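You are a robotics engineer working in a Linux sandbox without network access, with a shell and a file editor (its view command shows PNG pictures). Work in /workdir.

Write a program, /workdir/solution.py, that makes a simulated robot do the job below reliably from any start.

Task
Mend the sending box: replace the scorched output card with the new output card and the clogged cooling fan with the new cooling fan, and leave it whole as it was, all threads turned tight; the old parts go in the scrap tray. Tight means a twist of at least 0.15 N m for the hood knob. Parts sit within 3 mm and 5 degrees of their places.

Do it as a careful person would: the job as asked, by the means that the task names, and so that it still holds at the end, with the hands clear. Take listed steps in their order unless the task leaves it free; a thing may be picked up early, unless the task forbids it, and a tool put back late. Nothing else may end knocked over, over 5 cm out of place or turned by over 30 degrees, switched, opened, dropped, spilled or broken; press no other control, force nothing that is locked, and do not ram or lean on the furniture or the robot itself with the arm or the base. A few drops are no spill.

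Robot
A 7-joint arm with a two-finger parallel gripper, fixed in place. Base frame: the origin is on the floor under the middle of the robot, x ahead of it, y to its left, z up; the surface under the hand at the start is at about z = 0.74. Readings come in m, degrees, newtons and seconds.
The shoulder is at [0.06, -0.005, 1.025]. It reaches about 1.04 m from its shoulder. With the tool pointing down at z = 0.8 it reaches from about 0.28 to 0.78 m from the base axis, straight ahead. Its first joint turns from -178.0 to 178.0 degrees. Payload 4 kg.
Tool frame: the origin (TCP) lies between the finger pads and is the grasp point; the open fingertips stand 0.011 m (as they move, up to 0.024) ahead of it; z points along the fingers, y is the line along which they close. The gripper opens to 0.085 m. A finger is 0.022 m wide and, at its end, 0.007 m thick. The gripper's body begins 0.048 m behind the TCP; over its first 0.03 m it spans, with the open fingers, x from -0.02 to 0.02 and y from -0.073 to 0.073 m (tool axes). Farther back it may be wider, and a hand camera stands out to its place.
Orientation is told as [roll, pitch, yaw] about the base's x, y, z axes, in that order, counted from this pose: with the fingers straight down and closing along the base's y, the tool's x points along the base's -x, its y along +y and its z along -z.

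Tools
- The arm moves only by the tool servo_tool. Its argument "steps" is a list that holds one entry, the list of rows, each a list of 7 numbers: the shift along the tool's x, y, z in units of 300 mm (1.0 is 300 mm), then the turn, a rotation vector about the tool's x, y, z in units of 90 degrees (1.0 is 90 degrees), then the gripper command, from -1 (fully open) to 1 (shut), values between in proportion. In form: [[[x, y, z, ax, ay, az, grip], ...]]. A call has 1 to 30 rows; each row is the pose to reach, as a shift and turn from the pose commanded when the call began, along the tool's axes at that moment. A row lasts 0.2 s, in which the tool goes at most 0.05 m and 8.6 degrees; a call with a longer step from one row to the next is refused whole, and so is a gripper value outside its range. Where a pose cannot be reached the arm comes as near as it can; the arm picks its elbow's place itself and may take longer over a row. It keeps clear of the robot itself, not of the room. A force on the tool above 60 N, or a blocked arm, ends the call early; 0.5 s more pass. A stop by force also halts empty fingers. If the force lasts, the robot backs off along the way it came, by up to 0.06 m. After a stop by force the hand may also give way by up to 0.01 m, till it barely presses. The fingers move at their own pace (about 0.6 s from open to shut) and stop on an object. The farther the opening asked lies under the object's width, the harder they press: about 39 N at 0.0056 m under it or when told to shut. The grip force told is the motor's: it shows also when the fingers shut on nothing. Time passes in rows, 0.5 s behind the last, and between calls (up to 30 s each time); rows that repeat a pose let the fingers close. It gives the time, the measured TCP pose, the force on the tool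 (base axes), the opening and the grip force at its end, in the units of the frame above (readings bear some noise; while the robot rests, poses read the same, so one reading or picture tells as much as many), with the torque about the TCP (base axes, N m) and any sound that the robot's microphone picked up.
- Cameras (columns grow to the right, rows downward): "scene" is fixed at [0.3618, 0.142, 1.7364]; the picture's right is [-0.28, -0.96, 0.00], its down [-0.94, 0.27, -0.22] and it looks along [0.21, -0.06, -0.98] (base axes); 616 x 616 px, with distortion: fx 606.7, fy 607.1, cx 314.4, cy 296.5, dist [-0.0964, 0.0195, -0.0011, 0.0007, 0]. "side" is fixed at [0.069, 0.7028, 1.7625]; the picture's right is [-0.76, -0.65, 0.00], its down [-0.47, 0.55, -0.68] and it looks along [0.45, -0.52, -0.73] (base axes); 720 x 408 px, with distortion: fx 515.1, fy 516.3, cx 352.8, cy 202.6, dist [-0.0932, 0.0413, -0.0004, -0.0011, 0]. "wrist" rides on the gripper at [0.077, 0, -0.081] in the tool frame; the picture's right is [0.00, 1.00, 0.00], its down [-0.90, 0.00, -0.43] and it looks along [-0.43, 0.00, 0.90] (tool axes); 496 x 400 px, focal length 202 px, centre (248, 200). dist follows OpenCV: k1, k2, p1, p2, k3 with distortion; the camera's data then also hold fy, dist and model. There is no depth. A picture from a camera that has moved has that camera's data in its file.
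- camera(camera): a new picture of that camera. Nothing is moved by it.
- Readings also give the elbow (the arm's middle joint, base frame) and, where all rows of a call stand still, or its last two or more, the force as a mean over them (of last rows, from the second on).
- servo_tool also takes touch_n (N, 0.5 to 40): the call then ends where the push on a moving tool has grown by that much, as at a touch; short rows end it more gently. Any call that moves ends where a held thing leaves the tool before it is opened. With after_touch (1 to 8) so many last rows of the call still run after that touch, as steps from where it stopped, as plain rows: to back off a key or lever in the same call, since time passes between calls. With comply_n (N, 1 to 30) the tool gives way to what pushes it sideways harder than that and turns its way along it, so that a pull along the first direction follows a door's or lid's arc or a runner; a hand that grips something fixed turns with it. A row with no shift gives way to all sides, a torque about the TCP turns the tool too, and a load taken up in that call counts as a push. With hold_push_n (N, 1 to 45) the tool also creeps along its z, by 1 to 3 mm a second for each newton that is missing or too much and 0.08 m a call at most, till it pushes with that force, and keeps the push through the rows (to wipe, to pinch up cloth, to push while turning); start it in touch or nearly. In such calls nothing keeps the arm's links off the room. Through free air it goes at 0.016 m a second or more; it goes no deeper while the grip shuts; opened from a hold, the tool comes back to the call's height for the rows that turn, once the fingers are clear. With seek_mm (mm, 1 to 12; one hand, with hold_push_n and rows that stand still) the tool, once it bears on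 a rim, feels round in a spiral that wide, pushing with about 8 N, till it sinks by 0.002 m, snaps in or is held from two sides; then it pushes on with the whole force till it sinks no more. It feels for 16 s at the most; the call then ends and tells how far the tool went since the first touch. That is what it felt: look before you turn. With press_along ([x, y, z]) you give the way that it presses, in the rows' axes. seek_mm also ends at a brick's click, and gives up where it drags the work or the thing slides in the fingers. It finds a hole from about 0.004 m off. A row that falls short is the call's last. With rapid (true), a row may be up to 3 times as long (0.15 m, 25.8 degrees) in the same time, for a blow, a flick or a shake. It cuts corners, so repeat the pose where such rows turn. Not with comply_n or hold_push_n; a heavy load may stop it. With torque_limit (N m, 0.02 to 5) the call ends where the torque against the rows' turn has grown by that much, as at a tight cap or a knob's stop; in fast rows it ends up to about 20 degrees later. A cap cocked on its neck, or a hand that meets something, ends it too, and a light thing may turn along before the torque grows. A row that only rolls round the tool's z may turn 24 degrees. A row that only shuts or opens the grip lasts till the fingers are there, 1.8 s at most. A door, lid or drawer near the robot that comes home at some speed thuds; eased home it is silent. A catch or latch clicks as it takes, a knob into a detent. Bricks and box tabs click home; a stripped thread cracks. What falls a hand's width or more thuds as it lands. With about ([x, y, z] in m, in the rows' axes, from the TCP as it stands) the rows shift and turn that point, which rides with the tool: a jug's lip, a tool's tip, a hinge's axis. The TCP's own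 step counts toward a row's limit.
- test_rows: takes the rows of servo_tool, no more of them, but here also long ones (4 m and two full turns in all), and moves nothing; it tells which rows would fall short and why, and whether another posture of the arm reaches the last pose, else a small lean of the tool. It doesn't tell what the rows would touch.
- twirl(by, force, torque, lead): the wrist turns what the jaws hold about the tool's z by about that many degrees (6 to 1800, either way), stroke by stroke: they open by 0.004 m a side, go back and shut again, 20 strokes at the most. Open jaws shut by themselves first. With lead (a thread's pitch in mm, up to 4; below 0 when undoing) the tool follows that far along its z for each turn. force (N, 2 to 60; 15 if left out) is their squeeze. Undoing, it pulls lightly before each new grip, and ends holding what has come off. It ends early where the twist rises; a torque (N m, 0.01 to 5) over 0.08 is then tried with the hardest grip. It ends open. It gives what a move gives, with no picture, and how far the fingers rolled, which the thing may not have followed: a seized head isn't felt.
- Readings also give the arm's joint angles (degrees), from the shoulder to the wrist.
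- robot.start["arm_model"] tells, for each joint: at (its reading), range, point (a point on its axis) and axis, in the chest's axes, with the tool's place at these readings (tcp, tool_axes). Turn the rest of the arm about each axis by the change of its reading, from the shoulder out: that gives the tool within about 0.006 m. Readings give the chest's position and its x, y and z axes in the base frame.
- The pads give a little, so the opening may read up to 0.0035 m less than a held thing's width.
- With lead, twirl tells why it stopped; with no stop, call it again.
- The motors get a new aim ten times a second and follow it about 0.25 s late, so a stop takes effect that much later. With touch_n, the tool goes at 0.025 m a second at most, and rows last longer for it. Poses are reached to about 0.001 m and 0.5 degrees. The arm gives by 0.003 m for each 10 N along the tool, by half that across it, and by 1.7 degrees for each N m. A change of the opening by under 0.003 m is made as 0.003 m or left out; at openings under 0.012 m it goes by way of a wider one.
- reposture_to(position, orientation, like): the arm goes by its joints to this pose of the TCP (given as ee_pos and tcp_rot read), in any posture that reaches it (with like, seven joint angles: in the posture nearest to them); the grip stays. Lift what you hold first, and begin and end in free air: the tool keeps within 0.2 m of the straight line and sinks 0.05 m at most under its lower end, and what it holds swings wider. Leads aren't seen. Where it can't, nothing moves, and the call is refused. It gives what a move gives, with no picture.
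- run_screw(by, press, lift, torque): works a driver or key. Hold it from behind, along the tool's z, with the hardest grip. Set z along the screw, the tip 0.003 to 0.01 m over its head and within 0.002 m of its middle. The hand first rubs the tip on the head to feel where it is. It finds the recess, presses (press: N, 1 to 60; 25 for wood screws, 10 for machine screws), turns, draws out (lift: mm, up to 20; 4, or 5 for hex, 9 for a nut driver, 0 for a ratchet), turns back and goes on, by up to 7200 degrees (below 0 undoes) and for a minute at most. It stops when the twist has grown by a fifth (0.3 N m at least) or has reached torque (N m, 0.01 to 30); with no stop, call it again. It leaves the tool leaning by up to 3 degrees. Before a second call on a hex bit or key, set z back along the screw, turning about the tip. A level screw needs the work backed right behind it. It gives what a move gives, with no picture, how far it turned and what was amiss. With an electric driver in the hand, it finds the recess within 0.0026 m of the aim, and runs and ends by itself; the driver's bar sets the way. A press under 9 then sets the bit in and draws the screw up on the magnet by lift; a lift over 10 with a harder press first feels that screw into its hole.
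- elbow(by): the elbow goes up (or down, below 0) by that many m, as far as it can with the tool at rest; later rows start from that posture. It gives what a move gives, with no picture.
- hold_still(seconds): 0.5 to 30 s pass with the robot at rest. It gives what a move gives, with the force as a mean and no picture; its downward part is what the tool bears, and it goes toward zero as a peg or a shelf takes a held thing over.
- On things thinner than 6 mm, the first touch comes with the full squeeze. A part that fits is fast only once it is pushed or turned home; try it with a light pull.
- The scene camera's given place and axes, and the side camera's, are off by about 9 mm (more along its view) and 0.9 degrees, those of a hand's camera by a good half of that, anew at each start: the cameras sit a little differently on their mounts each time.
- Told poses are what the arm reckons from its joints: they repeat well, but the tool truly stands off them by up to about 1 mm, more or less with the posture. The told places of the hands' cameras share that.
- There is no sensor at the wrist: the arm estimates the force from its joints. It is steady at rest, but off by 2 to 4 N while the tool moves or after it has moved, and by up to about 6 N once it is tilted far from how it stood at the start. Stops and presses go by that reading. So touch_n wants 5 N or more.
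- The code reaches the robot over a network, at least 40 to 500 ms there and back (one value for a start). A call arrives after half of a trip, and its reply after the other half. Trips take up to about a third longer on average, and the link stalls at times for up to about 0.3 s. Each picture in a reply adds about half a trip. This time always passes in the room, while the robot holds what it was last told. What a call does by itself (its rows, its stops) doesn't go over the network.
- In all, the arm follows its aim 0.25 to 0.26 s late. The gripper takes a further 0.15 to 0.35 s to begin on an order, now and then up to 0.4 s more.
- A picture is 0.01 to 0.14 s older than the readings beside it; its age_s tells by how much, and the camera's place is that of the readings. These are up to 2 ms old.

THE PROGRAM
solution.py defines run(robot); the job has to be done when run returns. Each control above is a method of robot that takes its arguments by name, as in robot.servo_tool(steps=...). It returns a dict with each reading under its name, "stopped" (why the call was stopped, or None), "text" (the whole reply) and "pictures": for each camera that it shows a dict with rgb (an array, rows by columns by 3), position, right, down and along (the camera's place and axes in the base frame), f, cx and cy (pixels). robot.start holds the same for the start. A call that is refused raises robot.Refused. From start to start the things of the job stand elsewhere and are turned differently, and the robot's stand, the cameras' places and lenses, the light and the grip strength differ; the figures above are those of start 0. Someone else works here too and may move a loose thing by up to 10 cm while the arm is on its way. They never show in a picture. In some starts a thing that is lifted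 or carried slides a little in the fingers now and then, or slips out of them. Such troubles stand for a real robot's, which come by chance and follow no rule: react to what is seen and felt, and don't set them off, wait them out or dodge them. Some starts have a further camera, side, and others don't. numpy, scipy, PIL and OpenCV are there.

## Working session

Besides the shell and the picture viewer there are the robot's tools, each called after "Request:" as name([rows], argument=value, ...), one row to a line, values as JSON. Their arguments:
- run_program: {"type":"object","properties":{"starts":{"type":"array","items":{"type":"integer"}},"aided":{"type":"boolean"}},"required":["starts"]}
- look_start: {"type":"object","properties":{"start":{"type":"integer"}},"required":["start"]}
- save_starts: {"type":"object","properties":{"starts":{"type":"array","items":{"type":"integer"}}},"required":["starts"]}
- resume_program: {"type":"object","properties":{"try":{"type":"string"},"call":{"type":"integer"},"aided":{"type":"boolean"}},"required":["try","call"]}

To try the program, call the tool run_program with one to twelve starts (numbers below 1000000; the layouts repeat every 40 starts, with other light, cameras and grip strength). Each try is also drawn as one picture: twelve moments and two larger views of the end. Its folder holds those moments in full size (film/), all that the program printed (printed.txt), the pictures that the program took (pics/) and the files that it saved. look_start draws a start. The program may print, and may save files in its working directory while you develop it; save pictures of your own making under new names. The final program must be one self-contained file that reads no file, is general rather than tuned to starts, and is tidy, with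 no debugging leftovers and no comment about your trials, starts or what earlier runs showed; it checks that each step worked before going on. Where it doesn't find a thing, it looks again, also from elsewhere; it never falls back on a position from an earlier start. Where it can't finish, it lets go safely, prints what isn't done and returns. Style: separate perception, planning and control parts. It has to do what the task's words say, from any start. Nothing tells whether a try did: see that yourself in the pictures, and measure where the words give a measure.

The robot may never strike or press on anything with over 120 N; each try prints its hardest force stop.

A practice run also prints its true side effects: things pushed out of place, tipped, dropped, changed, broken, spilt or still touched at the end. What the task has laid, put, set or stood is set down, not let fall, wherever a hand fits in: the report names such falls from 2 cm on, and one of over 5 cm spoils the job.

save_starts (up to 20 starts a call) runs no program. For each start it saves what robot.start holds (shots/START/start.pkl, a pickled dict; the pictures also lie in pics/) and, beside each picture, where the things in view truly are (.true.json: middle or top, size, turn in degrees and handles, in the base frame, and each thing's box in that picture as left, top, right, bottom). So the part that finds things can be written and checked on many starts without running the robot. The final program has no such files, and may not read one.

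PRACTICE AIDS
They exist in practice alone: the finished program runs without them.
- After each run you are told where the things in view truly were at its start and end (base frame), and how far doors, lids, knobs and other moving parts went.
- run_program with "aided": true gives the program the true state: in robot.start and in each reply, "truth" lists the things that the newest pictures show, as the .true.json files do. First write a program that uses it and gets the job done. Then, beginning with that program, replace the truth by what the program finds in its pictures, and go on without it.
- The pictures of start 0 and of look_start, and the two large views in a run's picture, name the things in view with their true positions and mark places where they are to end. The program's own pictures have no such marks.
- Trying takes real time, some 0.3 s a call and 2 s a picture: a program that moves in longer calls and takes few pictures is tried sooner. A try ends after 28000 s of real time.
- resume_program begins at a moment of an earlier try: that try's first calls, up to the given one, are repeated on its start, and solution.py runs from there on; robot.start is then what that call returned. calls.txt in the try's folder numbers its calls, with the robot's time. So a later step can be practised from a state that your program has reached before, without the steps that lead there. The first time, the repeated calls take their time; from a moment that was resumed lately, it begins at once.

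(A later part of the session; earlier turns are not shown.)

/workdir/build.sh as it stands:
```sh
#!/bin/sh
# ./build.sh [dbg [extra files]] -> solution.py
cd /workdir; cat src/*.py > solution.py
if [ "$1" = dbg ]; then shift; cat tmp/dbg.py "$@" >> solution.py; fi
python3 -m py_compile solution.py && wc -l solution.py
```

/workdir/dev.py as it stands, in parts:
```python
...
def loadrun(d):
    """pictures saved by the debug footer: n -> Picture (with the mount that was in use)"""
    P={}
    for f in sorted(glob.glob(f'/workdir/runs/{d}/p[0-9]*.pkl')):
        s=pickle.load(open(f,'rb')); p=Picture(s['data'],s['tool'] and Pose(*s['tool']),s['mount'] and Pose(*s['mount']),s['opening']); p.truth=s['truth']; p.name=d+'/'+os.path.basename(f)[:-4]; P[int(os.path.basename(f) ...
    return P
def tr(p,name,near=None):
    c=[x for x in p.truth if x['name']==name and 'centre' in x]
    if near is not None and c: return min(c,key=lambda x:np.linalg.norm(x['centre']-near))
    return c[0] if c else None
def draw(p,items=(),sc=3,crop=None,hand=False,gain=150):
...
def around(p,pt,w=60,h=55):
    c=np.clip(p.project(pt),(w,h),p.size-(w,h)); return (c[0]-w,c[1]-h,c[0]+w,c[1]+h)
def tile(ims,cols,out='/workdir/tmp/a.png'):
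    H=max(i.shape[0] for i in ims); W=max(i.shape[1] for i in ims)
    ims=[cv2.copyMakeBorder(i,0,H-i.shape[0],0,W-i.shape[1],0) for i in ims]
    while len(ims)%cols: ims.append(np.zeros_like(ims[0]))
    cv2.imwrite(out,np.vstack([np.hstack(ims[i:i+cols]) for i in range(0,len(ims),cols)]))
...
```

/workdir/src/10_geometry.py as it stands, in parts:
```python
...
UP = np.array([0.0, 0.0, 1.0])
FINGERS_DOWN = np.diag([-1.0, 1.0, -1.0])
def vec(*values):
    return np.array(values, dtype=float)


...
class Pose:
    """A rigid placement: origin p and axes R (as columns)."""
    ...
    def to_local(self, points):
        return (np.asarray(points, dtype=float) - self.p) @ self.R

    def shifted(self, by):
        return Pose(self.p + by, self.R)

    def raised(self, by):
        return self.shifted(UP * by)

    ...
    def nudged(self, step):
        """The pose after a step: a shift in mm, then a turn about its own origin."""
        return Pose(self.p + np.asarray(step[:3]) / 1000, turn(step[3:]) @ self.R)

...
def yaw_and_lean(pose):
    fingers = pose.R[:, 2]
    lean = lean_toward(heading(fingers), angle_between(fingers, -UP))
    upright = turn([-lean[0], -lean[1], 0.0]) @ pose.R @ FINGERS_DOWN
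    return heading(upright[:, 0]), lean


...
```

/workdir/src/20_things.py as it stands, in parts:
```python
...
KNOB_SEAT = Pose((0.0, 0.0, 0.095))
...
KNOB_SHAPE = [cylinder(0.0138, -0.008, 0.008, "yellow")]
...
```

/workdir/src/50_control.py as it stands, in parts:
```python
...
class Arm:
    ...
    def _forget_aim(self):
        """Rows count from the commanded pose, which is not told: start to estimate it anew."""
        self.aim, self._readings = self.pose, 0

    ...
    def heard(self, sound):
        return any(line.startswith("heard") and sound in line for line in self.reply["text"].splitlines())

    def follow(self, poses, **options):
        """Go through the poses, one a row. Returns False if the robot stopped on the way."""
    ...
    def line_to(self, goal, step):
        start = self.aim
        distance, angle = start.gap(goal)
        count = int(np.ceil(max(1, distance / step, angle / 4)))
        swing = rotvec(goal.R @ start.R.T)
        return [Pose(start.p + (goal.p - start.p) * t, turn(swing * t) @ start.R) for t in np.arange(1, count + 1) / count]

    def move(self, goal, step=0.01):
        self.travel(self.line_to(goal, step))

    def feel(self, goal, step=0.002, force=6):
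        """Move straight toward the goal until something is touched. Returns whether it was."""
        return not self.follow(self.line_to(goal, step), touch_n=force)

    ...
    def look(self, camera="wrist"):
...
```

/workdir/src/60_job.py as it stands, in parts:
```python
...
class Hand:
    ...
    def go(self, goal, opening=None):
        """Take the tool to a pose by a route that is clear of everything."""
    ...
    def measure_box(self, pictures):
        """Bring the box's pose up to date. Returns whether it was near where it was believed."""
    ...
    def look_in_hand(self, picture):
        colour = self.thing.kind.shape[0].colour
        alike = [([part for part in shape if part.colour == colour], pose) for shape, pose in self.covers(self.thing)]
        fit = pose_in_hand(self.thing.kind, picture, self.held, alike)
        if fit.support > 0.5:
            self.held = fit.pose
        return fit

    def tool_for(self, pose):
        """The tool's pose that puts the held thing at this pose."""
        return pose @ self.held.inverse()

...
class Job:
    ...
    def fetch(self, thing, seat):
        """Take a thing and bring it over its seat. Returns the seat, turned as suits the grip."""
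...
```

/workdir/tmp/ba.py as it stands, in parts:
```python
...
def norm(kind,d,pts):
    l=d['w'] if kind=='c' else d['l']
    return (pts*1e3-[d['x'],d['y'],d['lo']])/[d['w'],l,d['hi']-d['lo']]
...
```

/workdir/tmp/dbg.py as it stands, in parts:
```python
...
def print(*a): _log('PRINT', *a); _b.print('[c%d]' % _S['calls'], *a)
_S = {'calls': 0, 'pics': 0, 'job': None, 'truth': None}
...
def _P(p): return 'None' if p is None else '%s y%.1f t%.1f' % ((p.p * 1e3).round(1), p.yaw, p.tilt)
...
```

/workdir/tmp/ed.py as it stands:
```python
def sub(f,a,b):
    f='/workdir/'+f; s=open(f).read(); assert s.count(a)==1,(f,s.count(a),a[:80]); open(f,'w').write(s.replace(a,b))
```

```bash
cd /workdir && cat > tmp/lg.sh <<'E'
#!/bin/sh
# tmp/lg.sh rundir from to : log lines between call numbers
awk -v a=$2 -v b=$3 '/^c[0-9]+ /{n=substr($1,2)+0} n>=a && n<=b' /workdir/runs/$1/log.txt | grep -v "look_from>go\|PIC.*look_from" | sed 's/ q [-0-9. ]* \([a-z]\)/ \1/; s/ q [-0-9. ]*$//' | cut -c1-${4:-200}
E
chmod +x tmp/lg.sh; tmp/lg.sh 016_start2 128 200; tmp/lg.sh 016_start5 155 200
```

```text
c128 t462 fit_fan>fetch>take>close_on>set_opening [0.7531, 0.2425, 0.7859] [0.1, 30.0, 122.6] F [2.0, 1.4, -1.0] w 0.05 43.4
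c129 t464 fit_fan>fetch>lift [0.7531, 0.2421, 0.8136] [0.1, 30.0, 122.6] F [2.4, 1.3, -1.3] w 0.05 42.4
c130 t471 fit_fan>line_up>go [0.6804, -0.0625, 0.9037] [-4.4, 25.6, -102.0] F [2.0, -1.4, -2.6] w 0.05 42.7
c131 t473 fit_fan>line_up>go [0.675, -0.0866, 0.8501] [-0.1, 30.0, -89.6] F [1.0, -0.2, -4.0] w 0.05 42.4
c132 PIC 36 fit_fan>line_up
    pose_in_hand NEW_FAN [-5.7  0.  21.8] moved [0.47 0.   0.23] rot [-0.08 -0.58  0.08] supp 1.00 n 29 spread [0.73 0.62 1.25] 0.0s
    fit measure_box [674.7 -19.7 738.4] y0.6 t0.0 x [ 0.31 -0.11 -0.   -0.05 -0.02 -0.09] supp 1.00 n 270
c133 t476 fit_fan>line_up>move [0.6747, -0.0879, 0.8201] [0.0, 30.7, -89.5] F [2.1, -1.9, 0.2] w 0.05 43.5
c134 PIC 37 fit_fan>line_up
    pose_in_hand NEW_FAN [-5.7  0.  21.8] moved [0. 0. 0.] rot [0. 0. 0.] supp 0.00 n 0 spread [1.  0.7 1.5] 0.1s
    fit measure_box [674.6 -19.6 738.3] y0.5 t0.0 x [-0.1   0.09 -0.14 -0.03 -0.   -0.  ] supp 1.00 n 342
c135 t477 fit_fan>line_up>move [0.6748, -0.0878, 0.8203] [0.0, 30.7, -89.5] F [2.1, -1.9, 0.2] w 0.05 42.2
c136 t480 fit_fan>feel [0.6754, -0.0881, 0.801] [0.1, 30.7, -89.5] F [0.9, -1.7, -1.4] w 0.05 43.0 stopped in row 14: TOUCH
c137 t482 fit_fan>let_go>set_opening [0.6754, -0.0881, 0.8011] [0.1, 30.7, -89.5] F [1.0, -1.7, -1.4] w 0.0655 0.1
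c138 t484 fit_fan>let_go [0.6755, -0.1109, 0.8397] [0.1, 30.7, -89.5] F [1.1, -1.2, -1.0] w 0.0655 0.1
=== done fit the new fan c138
    fit measure_box [674.5 -19.8 738.6] y0.6 t0.0 x [-0.11 -0.19  0.15  0.   -0.02  0.07] supp 1.00 n 564
    search HOOD [ 508.9 -262.9  738.5] y-179.9 t0.0 score 1.00 supp 0.96 0.8s
    plan_move hood across 0 yaw 90 lean [-0.03  0.03] goal [674.5 -19.8 745.4] y0.6 t0.0 0.0s
c147 t502 fit_hood>fetch>take>reach_for>go [0.5089, -0.2627, 0.8762] [0.1, 0.0, 90.1] F [0.0, -1.2, -1.5] w 0.0525 0.1
c148 PIC 42 fit_hood>fetch>take>reach_for>confirm
    fit confirm [ 508.6 -262.9  738.5] y0.1 t0.1 x [-0.23  0.06  0.01 -0.08  0.01 -0.02] supp 1.00 n 298
c149 t503 fit_hood>fetch>take>reach_for>move [0.5089, -0.262, 0.861] [0.1, 0.0, 90.1] F [0.9, -1.8, -1.4] w 0.0525 0.1
c150 t506 fit_hood>fetch>take>reach_for>feel [0.5087, -0.2631, 0.8311] [0.1, 0.0, 90.1] F [0.7, 0.6, -0.8] w 0.0525 0.0
c151 t507 fit_hood>fetch>take>reach_for>move [0.5087, -0.263, 0.831] [0.1, 0.0, 90.1] F [0.6, 0.8, -0.9] w 0.0525 0.0
c152 t508 fit_hood>fetch>take>close_on>set_opening [0.5087, -0.2629, 0.831] [0.1, 0.0, 90.1] F [1.6, 1.3, 0.9] w 0.03 42.9
c153 t511 fit_hood>fetch>lift [0.5093, -0.2629, 0.8592] [0.1, 0.0, 90.1] F [2.6, -0.1, -2.8] w 0.03 42.6
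c154 t516 fit_hood>go [0.6741, -0.02, 0.9379] [-0.1, -0.2, 90.6] F [0.8, 0.5, -4.5] w 0.03 43.0
c155 PIC 43 fit_hood
    pose_in_hand HOOD [-0.  -0.1 92.1] moved [ 0.   -0.06 -0.39] rot [ 0.03 -0.11  0.  ] supp 1.00 n 315 spread [0.04 0.04 0.04] 0.0s
c156 t517 fit_hood>move [0.6741, -0.02, 0.9378] [-0.1, -0.2, 90.6] F [0.7, 0.5, -4.4] w 0.03 42.4
c157 t520 fit_hood>move [0.6741, -0.0195, 0.8695] [0.0, -0.2, 90.6] F [1.7, 0.6, -3.0] w 0.03 43.0
c158 t524 fit_hood>feel [0.6748, -0.0197, 0.8377] [0.0, 0.0, 90.6] F [1.3, 0.7, -1.9] w 0.03 42.8 stopped in row 20: TOUCH
c159 t526 fit_hood>let_go>set_opening [0.6748, -0.0198, 0.8378] [0.0, 0.0, 90.6] F [1.4, 0.6, 0.4] w 0.0525 0.1
c160 t528 fit_hood>let_go [0.6743, -0.0204, 0.8831] [0.0, 0.0, 90.6] F [1.1, -0.5, -1.3] w 0.0525 0.0
=== done put the hood back c160
    search KNOB [526.  -80.1 746.3] y0.9 t0.0 score 1.00 supp 0.95 0.5s
    plan_move hood knob across 0 yaw -179 lean [0. 0.] goal [674.5 -19.8 833.4] y0.6 t0.0 0.0s
c165 t538 fit_knob>fetch>take>reach_for>go [0.5257, -0.0808, 0.8099] [-0.1, -0.2, -179.2] F [1.5, 0.8, -1.5] w 0.0503 0.0
c166 PIC 46 fit_knob>fetch>take>reach_for>confirm
    fit confirm [525.9 -80.  746.1] y-89.2 t0.0 x [-0.1   0.07 -0.15 -0.02  0.03 -0.06] supp 0.93 n 30
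c167 t539 fit_knob>fetch>take>reach_for>move [0.5258, -0.0799, 0.7946] [-0.1, -0.2, -179.2] F [1.3, 0.5, -1.2] w 0.0503 0.0
c168 t541 fit_knob>fetch>take>reach_for>feel [0.5262, -0.0801, 0.7647] [-0.1, -0.2, -179.2] F [1.8, -0.9, -0.1] w 0.0503 0.1
c169 t542 fit_knob>fetch>take>reach_for>move [0.5262, -0.0802, 0.7651] [-0.1, -0.1, -179.2] F [1.8, -0.9, -0.1] w 0.0503 0.0
c170 t544 fit_knob>fetch>take>close_on>set_opening [0.5262, -0.0802, 0.7651] [-0.1, -0.1, -179.2] F [1.9, -0.9, -0.1] w 0.0281 43.0
c171 t546 fit_knob>fetch>lift [0.5262, -0.0801, 0.7931] [0.0, -0.1, -179.2] F [0.6, -1.2, -0.9] w 0.0281 42.6
c172 t548 fit_knob>line_up>go [0.5317, -0.0775, 0.8639] [0.0, -0.1, -175.4] F [2.2, 0.1, -1.0] w 0.0 28.0 stopped in row 6: the held thing left the tool
PRINT screw the hood knob on tight: the held thing slipped out of the fingers
    search KNOB [524.4 -83.1 745.9] y1.1 t0.0 score 0.99 supp 0.91 0.4s
    plan_move hood knob across 0 yaw -179 lean [0. 0.] goal [674.5 -19.8 833.4] y0.6 t0.0 0.0s
c177 t558 fit_knob>fetch>take>reach_for>go [0.5246, -0.0835, 0.8094] [-0.1, 0.0, -179.0] F [2.3, 1.0, 0.8] w 0.05 0.1
c178 PIC 49 fit_knob>fetch>take>reach_for>confirm
    fit confirm [524.3 -82.9 745.7] y-89.0 t0.0 x [-0.09  0.17 -0.14  0.    0.02 -0.04] supp 0.93 n 30
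c179 t559 fit_knob>fetch>take>reach_for>move [0.5244, -0.0827, 0.7942] [-0.1, 0.0, -179.0] F [1.5, -0.2, -0.2] w 0.05 0.1
c180 t561 fit_knob>fetch>take>reach_for>feel [0.5247, -0.0832, 0.7644] [-0.1, 0.0, -179.0] F [1.2, 0.0, -1.0] w 0.05 0.1
c181 t562 fit_knob>fetch>take>reach_for>move [0.5246, -0.0832, 0.7644] [-0.1, 0.0, -179.0] F [1.3, -0.1, -0.9] w 0.05 0.0
c182 t564 fit_knob>fetch>take>close_on>set_opening [0.5247, -0.0831, 0.7644] [-0.1, 0.0, -179.0] F [0.8, -0.1, -1.2] w 0.0266 42.6
c183 t566 fit_knob>fetch>lift [0.5244, -0.0831, 0.7929] [-0.1, 0.1, -179.0] F [2.4, -1.0, -0.7] w 0.0266 42.5
c184 t571 fit_knob>line_up>go [0.6747, -0.0198, 0.8819] [-0.1, 0.1, -89.5] F [0.6, -0.5, -0.8] w 0.0266 42.1
c185 PIC 50 fit_knob>line_up
    pose_in_hand KNOB [-1.5 -0.1 18.8] moved [-1.1  -0.09  0.15] rot [-0.01  0.36  0.  ] supp 1.00 n 22 spread [0.31 0.37 1.35] 0.0s
    fit measure_box [675.1 -20.  738.6] y0.6 t0.1 x [ 0.68 -0.19  0.2  -0.06 -0.01 -0.03] supp 1.00 n 243
c186 t572 fit_knob>line_up>move [0.675, -0.0184, 0.8653] [0.1, -0.3, -89.6] F [1.9, 0.9, 0.0] w 0.0266 42.7
c187 PIC 51 fit_knob>line_up
    pose_in_hand KNOB [-1.4 -0.1 18.7] moved [ 0.02 -0.03 -0.1 ] rot [-0.   -0.02  0.01] supp 1.00 n 22 spread [0.28 0.36 1.32] 0.0s
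    fit measure_box [675.2 -20.  738.7] y0.6 t0.1 x [ 0.01 -0.03  0.3  -0.08 -0.02 -0.02] supp 1.00 n 269
c188 t574 fit_knob>line_up>move [0.6751, -0.0184, 0.8657] [0.1, -0.3, -89.6] F [1.9, 0.7, -0.1] w 0.0266 42.5
c189 t576 fit_knob>feel [0.6756, -0.0181, 0.8607] [0.1, -0.3, -89.6] F [0.0, -0.5, 2.3] w 0.0266 42.9 stopped in row 10: TOUCH
c190 t600 fit_knob>twirl [0.676, -0.0167, 0.8603] [0.5, 0.2, -179.1] F [-0.8, -1.0, -1.4] w 0.0 33.9 heard: thud, thud | fingers rolled: 270.0 | strokes: 2 | stopped: the grip shut on nothing
c191 t602 fit_knob>twirl [0.676, -0.0167, 0.8603] [0.5, 0.2, -179.1] F [-0.7, -0.8, -1.7] w 0.0 34.0 fingers rolled: 0.0 | strokes: 0 | stopped: the jaws are shut, and hold nothing
c192 t605 fit_knob>twirl [0.676, -0.0167, 0.8603] [0.5, 0.2, -179.1] F [-0.8, -0.8, -1.7] w 0.0 34.4 fingers rolled: 0.0 | strokes: 0 | stopped: the jaws are shut, and hold nothing
c193 t607 fit_knob>twirl [0.676, -0.0167, 0.8603] [0.5, 0.2, -179.1] F [-0.7, -0.9, -1.7] w 0.0 34.0 fingers rolled: 0.0 | strokes: 0 | stopped: the jaws are shut, and hold nothing
c194 t609 fit_knob>twirl [0.676, -0.0167, 0.8603] [0.5, 0.2, -179.1] F [-0.8, -0.8, -1.7] w 0.0 34.1 fingers rolled: 0.0 | strokes: 0 | stopped: the jaws are shut, and hold nothing
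c195 t611 fit_knob>twirl [0.676, -0.0167, 0.8603] [0.5, 0.2, -179.1] F [-0.6, -0.9, -1.6] w 0.0 34.2 fingers rolled: 0.0 | strokes: 0 | stopped: the jaws are shut, and hold nothing
c196 t613 fit_knob>twirl [0.676, -0.0167, 0.8603] [0.5, 0.2, -179.1] F [-0.8, -0.9, -1.6] w 0.0 33.5 fingers rolled: 0.0 | strokes: 0 | stopped: the jaws are shut, and hold nothing
c197 t615 fit_knob>twirl [0.676, -0.0167, 0.8603] [0.5, 0.2, -179.1] F [-0.8, -0.8, -1.7] w 0.0 33.7 fingers rolled: 0.0 | strokes: 0 | stopped: the jaws are shut, and hold nothing
c198 t617 fit_knob>let_go>set_opening [0.6758, -0.0173, 0.8607] [0.5, 0.2, -179.1] F [2.5, -0.4, 1.8] w 0.05 0.0
c199 t619 fit_knob>let_go [0.6757, -0.0166, 0.9053] [0.5, 0.2, -179.1] F [1.2, -0.9, -0.7] w 0.0503 0.0
PRINT Giving up: the knob did not become tight. Not done: screw the hood knob on tight.
c200 t620 finish>go [0.6759, -0.0166, 1.0185] [0.5, 0.2, -179.1] F [2.0, -1.4, -1.3] w 0.0851 0.0
c155 t594 fit_hood>move [0.6744, -0.07, 0.8712] [0.2, 0.6, 90.1] F [-1.3, -1.0, -0.9] w 0.03 28.1
c156 t598 fit_hood>feel [0.6751, -0.0698, 0.8399] [0.2, 0.5, 90.1] F [0.4, -2.1, 0.5] w 0.03 27.5 stopped in row 20: TOUCH
c157 t600 fit_hood>let_go>set_opening [0.6751, -0.0698, 0.84] [0.2, 0.5, 90.1] F [0.1, -1.7, 2.2] w 0.0524 0.0
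c158 t603 fit_hood>let_go [0.6749, -0.0697, 0.8847] [0.2, 0.5, 90.1] F [-0.8, -1.7, 0.2] w 0.0524 0.1
=== done put the hood back c158
    search KNOB [ 526.9 -131.2  747.2] y0.5 t0.0 score 0.99 supp 0.82 0.4s
    plan_move hood knob across 0 yaw 150 lean [0. 0.] goal [675.3 -70.2 835. ] y0.1 t0.0 0.0s
c163 t616 fit_knob>fetch>take>reach_for>go [0.5269, -0.131, 0.8103] [0.0, 0.0, 150.4] F [-1.2, -0.4, -0.2] w 0.0503 0.0
c164 PIC 46 fit_knob>fetch>take>reach_for>confirm
    fit confirm [ 526.9 -131.1  747.1] y-119.5 t0.0 x [ 0.07  0.03 -0.09  0.02  0.    0.03] supp 0.77 n 30
c165 t618 fit_knob>fetch>take>reach_for>move [0.5271, -0.1311, 0.7958] [0.0, 0.1, 150.4] F [-0.1, -1.2, 1.8] w 0.0503 0.1
c166 t621 fit_knob>fetch>take>reach_for>feel [0.5267, -0.131, 0.7655] [0.0, 0.0, 150.4] F [0.7, -1.2, 2.4] w 0.0503 0.1
c167 t622 fit_knob>fetch>take>reach_for>move [0.5269, -0.131, 0.766] [0.0, 0.0, 150.4] F [0.5, -1.3, 2.5] w 0.0503 0.1
c168 t624 fit_knob>fetch>take>close_on>set_opening [0.5268, -0.131, 0.7659] [0.0, 0.0, 150.4] F [0.5, -1.3, 2.4] w 0.0279 27.5
c169 t627 fit_knob>fetch>lift [0.5273, -0.1314, 0.7937] [0.0, 0.1, 150.4] F [-0.5, -2.2, 0.0] w 0.0279 27.7
c170 t632 fit_knob>line_up>go [0.6749, -0.0701, 0.884] [0.1, 0.0, -89.9] F [-0.9, -0.6, 0.8] w 0.0279 28.0
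c171 PIC 47 fit_knob>line_up
    pose_in_hand KNOB [-1.2 -0.2 19. ] moved [-1.43 -0.21  0.16] rot [0.01 0.09 0.  ] supp 1.00 n 18 spread [0.34 0.43 1.42] 0.0s
    fit measure_box [675.5 -69.9 740.4] y0.2 t0.0 x [0.23 0.25 0.42 0.02 0.   0.05] supp 0.92 n 240
c172 t635 fit_knob>line_up>move [0.6757, -0.0691, 0.868] [0.0, 0.0, -89.9] F [0.5, -1.4, 2.4] w 0.0279 28.1
c173 PIC 48 fit_knob>line_up
    pose_in_hand KNOB [-1.4 -0.2 19.2] moved [-0.2  -0.02  0.19] rot [ 0.01 -0.1   0.  ] supp 1.00 n 18 spread [0.32 0.41 1.39] 0.0s
    fit measure_box [675.7 -70.  740.2] y0.2 t0.0 x [ 0.19 -0.05  0.25 -0.02 -0.03 -0.  ] supp 0.93 n 260
c174 t637 fit_knob>line_up>move [0.6761, -0.0679, 0.868] [0.1, 0.0, -89.9] F [0.4, -1.0, 2.0] w 0.0279 27.6
c175 t640 fit_knob>feel [0.676, -0.0678, 0.8624] [0.0, 0.0, -89.9] F [0.0, -0.4, 3.2] w 0.0279 27.1 stopped in row 11: TOUCH
c176 t665 fit_knob>twirl [0.6756, -0.0597, 0.8607] [-0.9, 0.2, -179.8] F [-0.2, -0.3, 2.0] w 0.0167 28.1 fingers rolled: 270.0 | strokes: 2 | stopped: the grip shut on nothing
c177 t687 fit_knob>twirl [0.6825, -0.0722, 0.857] [-0.6, -0.1, 169.7] F [-1.6, -2.2, 0.7] w 0.0055 27.2 fingers rolled: 190.0 | strokes: 2 | stopped: the grip shut on nothing
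c178 t766 fit_knob>twirl [0.6747, -0.0705, 0.8573] [-0.2, -0.9, 95.0] F [-0.8, -0.9, 0.7] w 0.0127 0.0 fingers rolled: 776.0 | strokes: 7
c179 t809 fit_knob>twirl [0.6745, -0.0709, 0.8602] [-0.2, -0.1, 167.5] F [-0.4, 0.9, 2.5] w 0.0127 0.1 fingers rolled: 102.0 | strokes: 5 | stopped: it turns too hard, or the strokes slip, at about 0.
c180 t812 fit_knob>twirl [0.6745, -0.071, 0.8602] [-0.2, -0.1, 167.5] F [-0.7, 0.9, 2.2] w 0.0 22.7 fingers rolled: 0.0 | strokes: 0 | stopped: the jaws are shut, and hold nothing
c181 t814 fit_knob>twirl [0.6745, -0.071, 0.8602] [-0.2, -0.1, 167.5] F [-0.7, 1.0, 2.1] w 0.0 23.1 fingers rolled: 0.0 | strokes: 0 | stopped: the jaws are shut, and hold nothing
c182 t816 fit_knob>twirl [0.6745, -0.071, 0.8602] [-0.2, -0.1, 167.5] F [-0.5, 1.0, 2.1] w 0.0 22.6 fingers rolled: 0.0 | strokes: 0 | stopped: the jaws are shut, and hold nothing
c183 t819 fit_knob>twirl [0.6745, -0.071, 0.8602] [-0.2, -0.1, 167.5] F [-0.5, 0.9, 2.2] w 0.0 22.8 fingers rolled: 0.0 | strokes: 0 | stopped: the jaws are shut, and hold nothing
c184 t821 fit_knob>let_go>set_opening [0.6746, -0.0709, 0.8603] [-0.2, -0.1, 167.5] F [-0.5, 1.0, 2.0] w 0.0503 0.2
c185 t824 fit_knob>let_go [0.675, -0.0712, 0.905] [-0.2, -0.1, 167.5] F [-1.0, 0.1, 0.8] w 0.0503 0.1
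PRINT Giving up: the knob did not become tight. Not done: screw the hood knob on tight.
c186 t826 finish>go [0.6743, -0.0706, 1.0203] [-0.2, 0.0, 167.5] F [0.2, -2.4, 1.0] w 0.0851 0.0
```

```bash
cd /workdir && cat > tmp/t.py <<'E'
exec(open('dev.py').read())
ims=[]
for d,ns,h in (('016_start2',(50,51),(-1.4,-0.1,18.7)),('016_start5',(47,48),(-1.4,-0.2,19.2))):
    P=loadrun(d)
    for n,hh in zip(ns,(h,(0,0,19))):
        p=P[n]; pose=p.tool@Pose(np.array(hh)/1e3,FINGERS_DOWN)
        ims.append(draw(p,[(KNOB_SHAPE,pose)],sc=7,crop=around(p,pose.p,55,50),hand=True))
tile(ims,2)
E
python3 tmp/t.py
```

```text
(no output)
```

View /workdir/tmp/a.png

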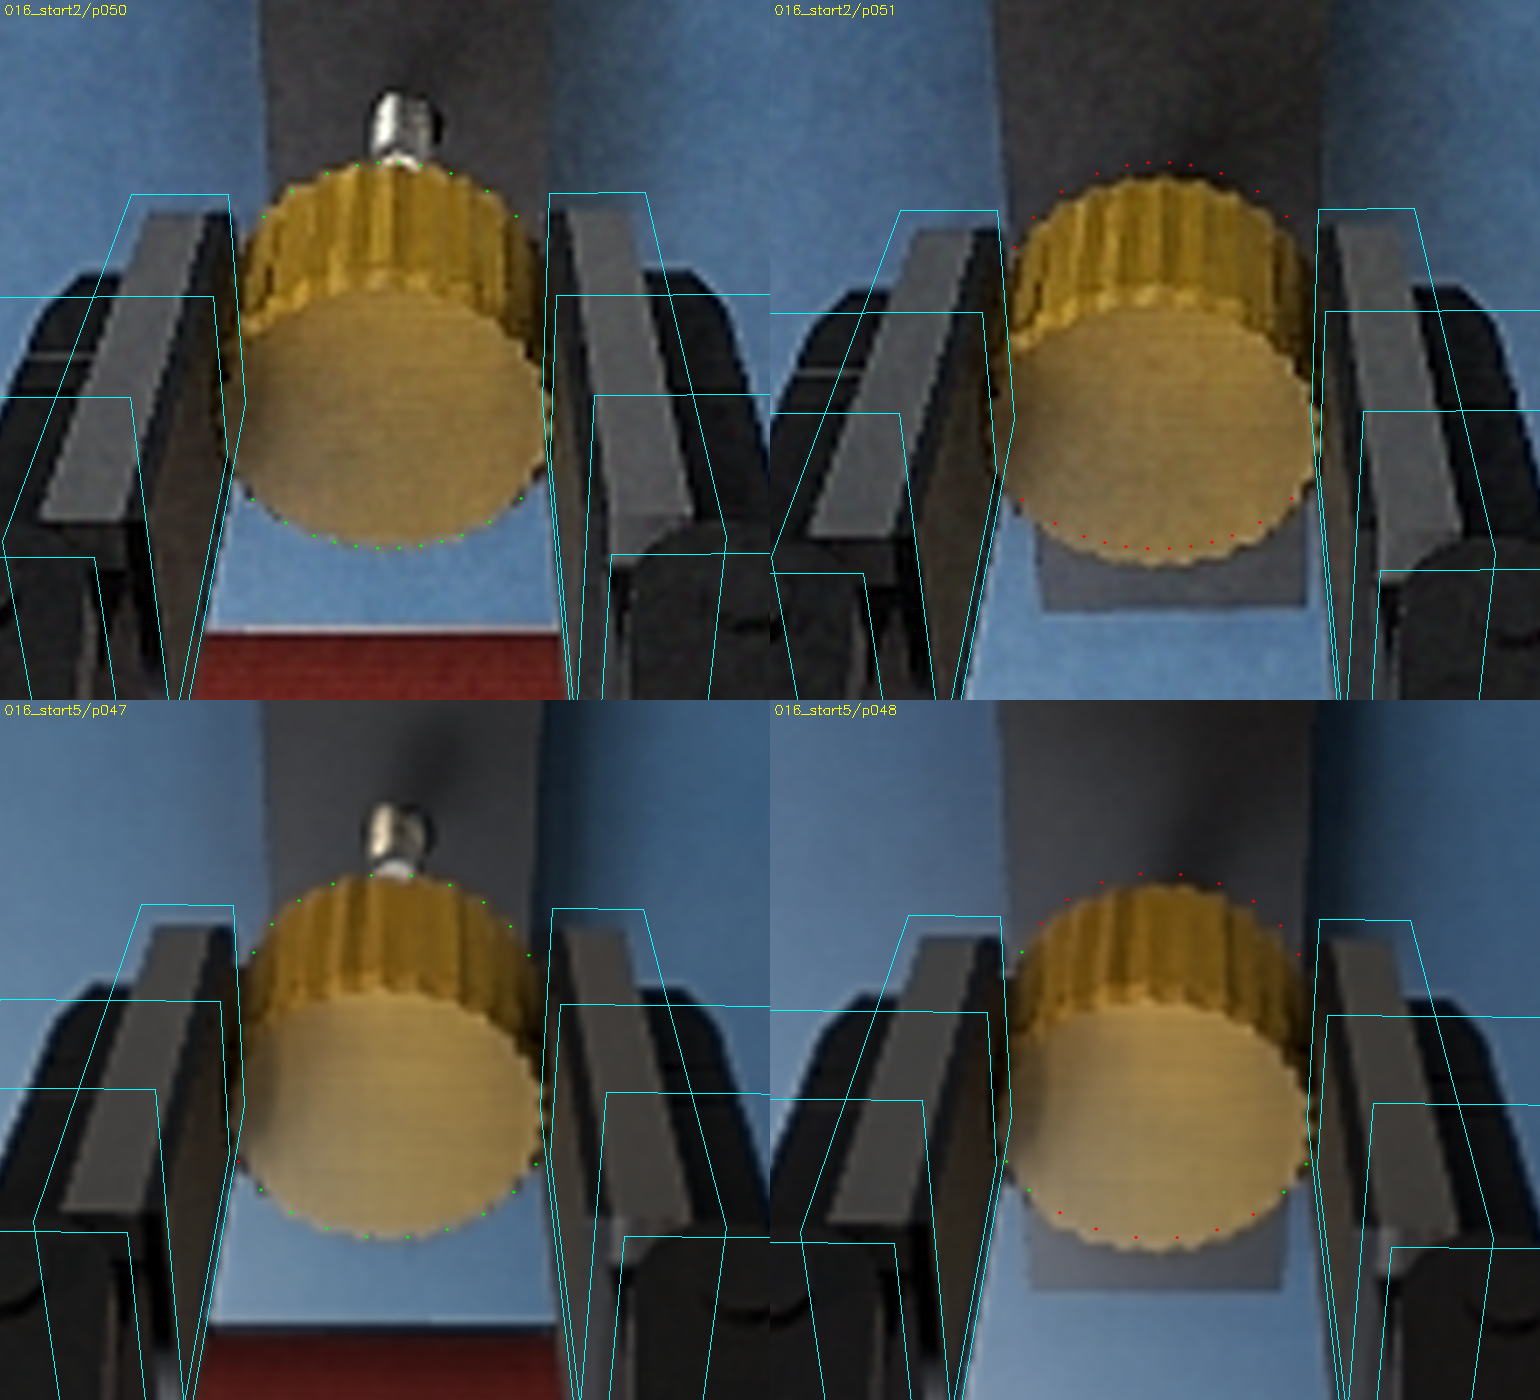

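```bash
cd /workdir && cat > tmp/t.py <<'E'
exec(open('dev.py').read())
np.set_printoptions(precision=2)
for d,ns in (('016_start2',(47,48,49,50,51)),('016_start5',(44,45,46,47,48))):
    P=loadrun(d)
    for n in ns:
        p=P[n]; k=tr(p,'hood knob'); b=tr(p,'sending box') or tr(p,'sending box hood')
        print(d,n,'tool',p.tool.p*1e3,'yaw %.0f'%yaw_and_lean(p.tool)[0],'knob',k and np.array(k['centre'])*1e3,'box',b and np.array(b['centre'])*1e3,'knob in tool',k and p.tool.to_local(k['centre'])*1e3)
    print(k)
E
python3 tmp/t.py; grep -h calibrate runs/016*/log.txt
```

```text
016_start2 47 tool [531.73 -76.85 846.  ] yaw -139 knob [525. -83. 748.] box [674. -20. 788.] knob in tool [-8.95  0.05 98.01]
016_start2 48 tool [531.38 -78.08 846.65] yaw 121 knob [525. -83. 748.] box [674. -20. 788.] knob in tool [ 1.13  8.28 98.63]
016_start2 49 tool [525.07 -82.97 809.06] yaw -179 knob [525. -83. 748.] box [674. -20. 788.] knob in tool [-0.08  0.16 61.06]
016_start2 50 tool [674.85 -19.41 881.49] yaw -90 knob [674. -20. 866.] box [674. -20. 788.] knob in tool [-0.62 -0.8  15.49]
016_start2 51 tool [675.28 -18.06 865.01] yaw -90 knob [675. -18. 849.] box [674. -20. 788.] knob in tool [ 0.13 -0.28 16.01]
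{'name': 'hood knob', 'centre': [0.675, -0.018, 0.849], 'size': [0.028, 0.028, 0.017], 'yaw': -15.0, 'tilt': 0, 'foot_top_z': [0.841, 0.858]}
016_start5 44 tool [ 525.7  -130.76  845.59] yaw 115 knob [ 527. -131.  748.] box [675. -70. 788.] knob in tool [ 0.37 -0.89 97.59]
016_start5 45 tool [ 525.86 -130.41  845.97] yaw -145 knob [ 527. -131.  748.] box [675. -70. 788.] knob in tool [ 0.44  1.02 97.97]
016_start5 46 tool [ 527.32 -131.12  810.51] yaw 150 knob [ 527. -131.  748.] box [675. -70. 788.] knob in tool [-0.49  0.01 62.51]
016_start5 47 tool [675.13 -70.02 884.12] yaw -90 knob [675. -70. 866.] box [675. -70. 788.] knob in tool [ 0.02 -0.16 18.12]
016_start5 48 tool [676.23 -68.62 868.42] yaw -90 knob [676. -68. 851.] box [675. -70. 788.] knob in tool [ 0.63 -0.26 17.42]
{'name': 'hood knob', 'centre': [0.676, -0.068, 0.851], 'size': [0.028, 0.028, 0.017], 'yaw': 28.0, 'tilt': 0, 'foot_top_z': [0.842, 0.859]}
    calibrate [ 6.83 -0.75 -1.48 -0.55 -3.56 -3.14  8.42  0.62  0.29  0.58] supp 0.95 0.6s
    calibrate [ 8.75 -0.45 -1.6   0.12 -2.91  4.97  4.64 -0.53 -0.35 -0.13] supp 0.97 0.4s
    calibrate [ 3.93 -3.92  0.4  -0.44  2.71 -4.21  2.03  0.11 -0.26  0.45] supp 0.96 0.4s
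    calibrate [-1.74  2.17 -0.05  0.59 -0.12  2.07 -1.33  0.01 -0.17 -0.6 ] supp 0.90 0.5s
```

```bash
cd /workdir && ls runs/016_start5/state* && grep "=== done" runs/016_start5/log.txt && grep "plan_move" runs/016_start5/log.txt && tmp/lg.sh 016_start3 70 114 | grep -v "^c" ; cat > tmp/x_common.py <<'E'
def _res(*a): _b.print(*a, file=open('res.txt','a'), flush=True)
def _truth(name, near):
    c=[x for x in _S['truth'] if x['name']==name and 'centre' in x]
    x=min(c,key=lambda x:np.linalg.norm(vec(*x['centre'])-near)) if c else None
    return x and (x['centre'],x.get('yaw'),x.get('tilt'))
def _above(job, seat, off, h, rot=(0,0,0)):
    B=job.bench.box.pose
    return job.hand.tool_for(B @ seat.nudged([off[0],off[1],h*1e3,*rot]))
def _rel(job, seat):
    return (job.bench.box.pose.to_local((job.arm.pose @ job.hand.held).p)-seat.p)*1e3
E
cat > tmp/x_knob.py <<'E'
_RESUME='/workdir/runs/016_start5/state_c158.pkl'
def _HOOK(job):
    hand,arm,bench=job.hand,job.arm,job.bench
    seat=job.fetch(bench.knob,KNOB_SEAT)
    hand.held=hand.held.shifted(vec(0,0,-0.0014))
    hand.go(_above(job,seat,(0,0),0.03)); hand.measure_box([arm.look()])
    for off in [(0,0),(.75,0),(1.25,0),(1.75,0),(2.5,0),(-.75,0),(-1.25,0),(-1.75,0),(-2.5,0),(0,.75),(0,1.25),(0,1.75),(0,-.75),(0,-1.25),(0,-1.75)]:
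        arm.move(_above(job,seat,off,0.013),0.004); a=_rel(job,seat)
        arm.feel(_above(job,seat,off,0.0),0.001); _res(off,a,_rel(job,seat),arm.force)
        arm.move(arm.aim.raised(0.008),0.003)
    for off in [(2.5,0),(-2,2.5),(0,-4),(0,0)]:
        arm.move(_above(job,seat,off,0.013),0.004)
        hand.measure_box([arm.look()])
        arm.feel(_above(job,seat,off,0.0),0.001); a=_rel(job,seat); t=arm.reply['time_s']
        arm.follow([arm.aim]*2,hold_push_n=8,seek_mm=5); arm._forget_aim()
        _res('seek',off,a,_rel(job,seat),arm.force,arm.reply['time_s']-t,arm.reply['text'].split('\n')[-3:])
        arm.move(arm.aim.raised(0.012),0.003); arm.look(); _res(_truth('hood knob',arm.pose.p),arm.pose.p,_truth('sending box',arm.pose.p))
E
./build.sh dbg tmp/x_common.py tmp/x_knob.py
```

```text
runs/016_start5/state_c117.pkl
runs/016_start5/state_c13.pkl
runs/016_start5/state_c136.pkl
runs/016_start5/state_c158.pkl
runs/016_start5/state_c19.pkl
runs/016_start5/state_c35.pkl
runs/016_start5/state_c51.pkl
runs/016_start5/state_c55.pkl
runs/016_start5/state_c74.pkl
runs/016_start5/state_c98.pkl
=== done find the box c13
=== done find the tray and the spare parts c19
=== done take off the hood knob c35
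=== done take off the hood c51
=== done tell the scorched card from the sound one c55
=== done put the scorched card in the scrap tray c74
=== done fit the new card c98
=== done put the clogged fan in the scrap tray c117
=== done fit the new fan c136
=== done put the hood back c158
    plan_move hood knob across 0 yaw -180 lean [ 0. -0.] goal [675.2 -70.2 835. ] y0.0 t0.0 0.0s
    plan_move hood across 0 yaw 90 lean [ 0. -0.] goal [ 507.6 -314.1  741.3] y0.0 t0.0 0.0s
    plan_move scorched card across 0 yaw 90 lean [ 0. -0.] goal [ 720.1 -317.7  766.8] y-89.9 t25.0 0.1s
    plan_move new card across 90 yaw -163 lean [ 2.9  -9.57] goal [649.4 -24.3 778.5] y-180.0 t0.0 0.1s
    plan_move clogged fan across 0 yaw 90 lean [ 0. -0.] goal [ 639.9 -305.9  771. ] y-89.9 t0.0 0.1s
    plan_move new fan across 0 yaw -119 lean [-0. -0.] goal [ 675.2 -132.   780. ] y0.1 t0.0 0.0s
    plan_move hood across 0 yaw 90 lean [-0.02  0.06] goal [675.3 -70.2 747. ] y0.1 t0.0 0.0s
    plan_move hood knob across 0 yaw 150 lean [0. 0.] goal [675.3 -70.2 835. ] y0.1 t0.0 0.0s
=== done put the scorched card in the scrap tray c75
    search NEW_CARD [704.7 226.9 766.8] y34.8 t0.0 score 0.35 supp 0.86 0.6s
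    search NEW_CARD [703.3 227.1 766.6] y30.0 t0.0 score 0.68 supp 0.87 1.0s
    search NEW_CARD [704.8 226.7 766.7] y34.8 t0.0 score 0.34 supp 0.86 0.7s
    search NEW_CARD [703.4 227.  766.6] y34.0 t0.0 score 0.78 supp 0.74 1.2s
    search NEW_CARD [704.7 226.9 766.5] y34.9 t0.0 score 0.32 supp 0.86 0.7s
    search NEW_CARD [728.8 251.8 743.4] y40.8 t85.0 score 0.48 supp 1.00 1.2s
    search NEW_CARD [705.1 226.4 766.8] y34.8 t0.0 score 0.73 supp 0.96 1.0s
    search NEW_CARD [705.3 225.2 766.6] y32.8 t0.0 score 0.34 supp 0.34 0.7s
PRINT Giving up: the new card is not to be found. Not done: fit the new card; put the clogged fan in the scrap tray; fit the new fan; put the hood back; screw the hood knob on tight.
1678 solution.py
```

Request:
resume_program(try="016_start5", call=158, aided=true)

```text
start 5: the program ran to its end; ended at 765 s after 69 calls; force stops 0; side effects: sender knob is still touched; picture: runs/017_start5/film.png
truly, at the start (base frame, m): cooling fan middle [0.617, 0.221, 0.765], turned -119.0 degrees; sending box hood middle [0.675, -0.07, 0.787], turned -90.0 degrees; output card middle [0.792, 0.17, 0.766], turned -73.0 degrees; hood knob middle [0.675, -0.07, 0.835], turned -90.0 degrees; scrap tray top [0.68, -0.305, 0.744], turned -90.0 degrees; scrap tray middle [0.68, -0.305, 0.755], turned -90.0 degrees; sending box middle [0.675, -0.07, 0.788], turned -90.0 degrees; cloth middle [0.662, -0.57, 0.762], its own corners [[0.556, -0.524, 0.745], [0.606, -0.594, 0.741], [0.706, -0.657, 0.741], [0.667, -0.511, 0.742]], 23% lying open
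truly, at the end (base frame, m): cooling fan middle [0.674, -0.131, 0.784], turned -90.0 degrees; sending box hood middle [0.674, -0.069, 0.791], turned -90.0 degrees; output card middle [0.648, -0.023, 0.784], turned -90.0 degrees; hood knob middle [0.675, -0.069, 0.846], turned 17.0 degrees; scorched output card middle [0.721, -0.321, 0.747], turned 0.0 degrees; clogged cooling fan middle [0.641, -0.306, 0.769], turned 0.0 degrees; scrap tray top [0.68, -0.305, 0.744], turned -90.0 degrees; sending box middle [0.674, -0.069, 0.792], turned -90.0 degrees; module puller middle [0.81, -0.09, 0.772], turned 180.0 degrees; scrap tray middle [0.68, -0.305, 0.755], turned -90.0 degrees; spares holder middle [0.791, 0.17, 0.751], turned -73.0 degrees; sending box leaflet middle [0.975, -0.154, 0.873], turned -90.0 degrees
roxy)
         ~~~~^^^^^^^
  File "solution.py", line 1551, in run
    job.work()
    ~~~~~~~~^^
  File "solution.py", line 1642, in _job_work
    if _HOOK: return _HOOK(self)
                     ~~~~~^^^^^^
  File "solution.py", line 1678, in _HOOK
    arm.move(arm.aim.raised(0.012),0.003); arm.look(); _res(_truth('hood knob',arm.pose.p),arm.pose.p,_truth('sending box',arm.pose.p))
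    ~~~~~~~~^^^^^^^^^^^^^^^^^^^^^^^^^^^^^
  File "solution.py", line 1049, in move
    self.travel(self.line_to(goal, step))
    ~~~~~~~~~~~^^^^^^^^^^^^^^^^^^^^^^^^^^
  File "solution.py", line 1038, in travel
    raise Trouble("the arm fell short of its goal")
<run_path>.Trouble: the arm fell short of its goal
```

```bash
cd /workdir && cat runs/017_start5/res.txt; tail -22 runs/017_start5/log.txt | cut -c1-250 | grep "^c"
```

```text
(0, 0) [-0.43  0.15 13.09] [-0.73  0.35  6.59] [-0.7 -1.4  1.6]
(0.75, 0) [ 0.53  0.04 12.99] [0.03 0.15 9.39] [-1.1 -1.3  1.9]
(1.25, 0) [ 0.93 -0.16 13.29] [1.33 0.04 9.99] [-0.9 -1.1  1.9]
(1.75, 0) [ 2.03 -0.36 13.09] [ 1.93 -0.46  9.99] [ 0.2 -1.4  1.9]
(2.5, 0) [ 2.33  0.14 12.89] [ 2.33 -0.06  9.89] [0.1 0.1 2.3]
(-0.75, 0) [-0.67  0.15 13.09] [-0.83  0.05  6.89] [-1.4 -1.6  2.8]
(-1.25, 0) [-1.47  0.42 12.69] [-0.77 -0.08  6.89] [-0.2 -1.2  2.4]
(-1.75, 0) [-1.74  0.62 12.89] [-0.64 -0.08  6.99] [ 0.4 -1.   3.1]
(-2.5, 0) [-2.17 -0.28 12.69] [-0.81  0.02  6.79] [ 1.6 -1.7  2.2]
(0, 0.75) [-0.16  1.22 12.29] [-0.06  1.02  9.89] [-0.5 -1.5  1.7]
(0, 1.25) [-0.06  1.52 12.79] [ 0.44  1.51 10.29] [-1.4 -0.1  2.8]
(0, 1.75) [-0.06  1.32 12.69] [ 0.44  1.51 10.19] [-1.1 -0.1  2.7]
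(0, -0.75) [ 0.03 -0.98 12.29] [-0.27 -0.48  9.69] [-0.5 -0.2  2. ]
(0, -1.25) [-0.57 -1.78 12.69] [-0.17 -1.58 10.09] [-2.  -1.2  3. ]
(0, -1.75) [-0.07 -1.68 12.19] [ 0.33 -1.58 10.19] [-1.7 -1.2  3.5]
seek (2.5, 0) [ 3.32 -0.13 10.09] [0.2  0.07 5.99] [-1.3 -1.   2.3] 11.100000000000023 ['chest position: [0.0001, 0.0, 1.0249]', 'chest axes: [[1.0, 0.0, 0.0], [0.0, 1.0, 0.0], [0.0, 0.0, 1.0]]', 'stopped in row 2: it sank and bears again, or is held from two sides; the commanded pose is now the measured one']
([0.676, -0.07, 0.853], 21.0, 0) [ 0.68 -0.07  0.87] ([0.675, -0.07, 0.788], -90.0, 0)
seek (-2, 2.5) [-1.95  2.24  9.09] [ 0.12 -0.37  5.49] [-1.   1.2  1.3] 10.600000000000023 ['chest position: [0.0001, 0.0, 1.0249]', 'chest axes: [[1.0, 0.0, 0.0], [0.0, 1.0, 0.0], [0.0, 0.0, 1.0]]', 'stopped in row 2: it sank and bears again, or is held from two sides; the commanded pose is now the measured one']
c68 t763 _job_work>_HOOK [0.6748, -0.0701, 0.8578] [-0.4, 0.2, -90.1] F [-1.0, 1.2, 1.3] w 0.0272 27.4 q -25.4 70.4 84.2 the tool went since the first touch: [0.002, -0.003, -0.0036] | stopped in row 2: it sank and bears again, or is held from two si
c69 t765 _job_work>_HOOK>move [0.6744, -0.0698, 0.8623] [-0.7, 0.2, -90.0] F [-0.3, -0.5, -16.6] w 0.0272 27.3 q -25.4 71.4 84.4 
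```

```bash
cd /workdir
grep "=== done\|plan_move" runs/016_start2/log.txt | head -14; cat > tmp/x_card.py <<'E'
_RESUME='/workdir/runs/016_start5/state_c74.pkl'
def _push(job,seat,limit=28):
    arm=job.arm
    for _ in range(12):
        arm.follow([arm.aim.raised(-0.003)]*2)
        if arm.heard("snap") or arm.force[2]>limit: break
    return arm.heard('snap')
def _HOOK(job):
    hand,arm,bench=job.hand,job.arm,job.bench
    seat=job.fetch(bench.new_card,job.slot)
    hand.go(_above(job,seat,(0,0),0.03)); p=arm.look(); hand.measure_box([p]); hand.look_in_hand(p)
    def up():
        arm.follow(arm.line_to(_above(job,seat,(0,0),0.0).shifted((arm.aim.p-_above(job,seat,(0,0),0.0).p)*(1,1,0)).raised(0.018),0.003)*1); arm.follow([arm.aim]*2); arm._forget_aim()
        p=arm.look(); hand.measure_box([p]); _res('     ',_truth('output card',arm.pose.p),_P(bench.box.pose))
    for off in [(0,0),(1,0),(2,0),(3,0),(-1,0),(-2,0),(-3,0),(0,.75),(0,1.5),(0,2.5),(0,-.75),(0,-1.5),(0,-2.5)]:
        arm.move(_above(job,seat,off,0.012),0.004); a=_rel(job,seat)
        arm.feel(_above(job,seat,off,-0.002),0.001); b=_rel(job,seat)
        s=_push(job,seat,20) if b[2]<6.4 else None
        _res(off,a,b,s,_rel(job,seat),arm.force)
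        up()
    for off in [(3,0),(0,2.5),(-2,-2.5),(0,0)]:
        arm.move(_above(job,seat,off,0.012),0.004)
        arm.feel(_above(job,seat,off,-0.002),0.001); a=_rel(job,seat); t=arm.reply['time_s']
        arm.follow([arm.aim]*2,hold_push_n=25,seek_mm=5,press_along=list(arm.aim.R.T@-UP)); arm._forget_aim()
        _res('seek',off,a,_rel(job,seat),arm.force,arm.reply['time_s']-t,[l for l in arm.reply['text'].split('\n') if l.startswith(('heard','stopped','the tool'))])
        up()
E
./build.sh dbg tmp/x_common.py tmp/x_card.py
```

```text
=== done find the box c13
=== done find the tray and the spare parts c19
    plan_move hood knob across 0 yaw -180 lean [ 0. -0.] goal [675.4 -19.5 833.4] y0.1 t0.0 0.0s
=== done take off the hood knob c35
    plan_move hood across 0 yaw 90 lean [ 0. -0.] goal [ 508.1 -262.7  740.1] y0.1 t0.0 0.0s
=== done take off the hood c51
=== done tell the scorched card from the sound one c55
    plan_move scorched card across 0 yaw -90 lean [ 0. -0.] goal [ 640.8 -266.7  765. ] y90.1 t25.0 0.1s
=== done put the scorched card in the scrap tray c74
    plan_move new card across 0 yaw -126 lean [0. 0.] goal [649.2  26.  776.9] y0.2 t0.0 0.0s
=== done fit the new card c99
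    plan_move clogged fan across 0 yaw 91 lean [ 0. -0.] goal [ 720.5 -254.8  769.5] y-89.9 t0.0 0.1s
=== done put the clogged fan in the scrap tray c118
    plan_move new fan across 0 yaw 122 lean [-25.31 -16.1 ] goal [675.1 -81.6 778.4] y0.6 t0.0 0.1s
1687 solution.py
```

Request:
resume_program(try="016_start5", call=74, aided=true)

```text
start 5: the program ran to its end; ended at 415 s after 6 calls; force stops 0; side effects: none; picture: runs/018_start5/film.png
truly, at the start (base frame, m): cooling fan middle [0.617, 0.221, 0.765], turned -119.0 degrees; sending box hood middle [0.675, -0.07, 0.787], turned -90.0 degrees; output card middle [0.792, 0.17, 0.766], turned -73.0 degrees; hood knob middle [0.675, -0.07, 0.835], turned -90.0 degrees; scrap tray top [0.68, -0.305, 0.744], turned -90.0 degrees; scrap tray middle [0.68, -0.305, 0.755], turned -90.0 degrees; sending box middle [0.675, -0.07, 0.788], turned -90.0 degrees; cloth middle [0.662, -0.57, 0.762], its own corners [[0.556, -0.524, 0.745], [0.606, -0.594, 0.741], [0.706, -0.657, 0.741], [0.667, -0.511, 0.742]], 23% lying open
truly, at the end (base frame, m): cooling fan middle [0.617, 0.221, 0.765], turned -119.0 degrees; sending box hood middle [0.508, -0.314, 0.78], turned -90.0 degrees; output card middle [0.701, -0.024, 0.779], turned -90.0 degrees; output card middle [0.792, 0.17, 0.766], turned -73.0 degrees; hood knob middle [0.527, -0.131, 0.748], turned -92.0 degrees; scorched output card middle [0.721, -0.321, 0.747], turned 0.0 degrees; clogged cooling fan middle [0.675, -0.132, 0.78], turned -90.0 degrees; scrap tray top [0.68, -0.305, 0.744], turned -90.0 degrees; spares holder middle [0.791, 0.17, 0.751], turned -73.0 degrees; module puller middle [0.81, -0.09, 0.772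], turned 180.0 degrees; sending box middle [0.675, -0.07, 0.788], turned -90.0 degrees; sending box leaflet middle [0.975, -0.154, 0.873], turned -90.0 degrees
le "solution.py", line 1642, in _job_work
    if _HOOK: return _HOOK(self)
                     ~~~~~^^^^^^
  File "solution.py", line 1671, in _HOOK
    seat=job.fetch(bench.new_card,job.slot)
  File "solution.py", line 1462, in fetch
    goal = hand.take(thing, [(0, bench.box.pose @ seat @ Pose(R=turned)) for turned in turns])
  File "solution.py", line 1233, in take
    move = self.reach_for(thing, goals)
  File "solution.py", line 1222, in reach_for
    tool = self.confirm(thing) @ move.tool
           ~~~~~~~~~~~~^^^^^^^
  File "solution.py", line 1210, in confirm
    raise Trouble(f"the {thing.name} is no longer where it was")
<run_path>.Trouble: the new card is no longer where it was
```

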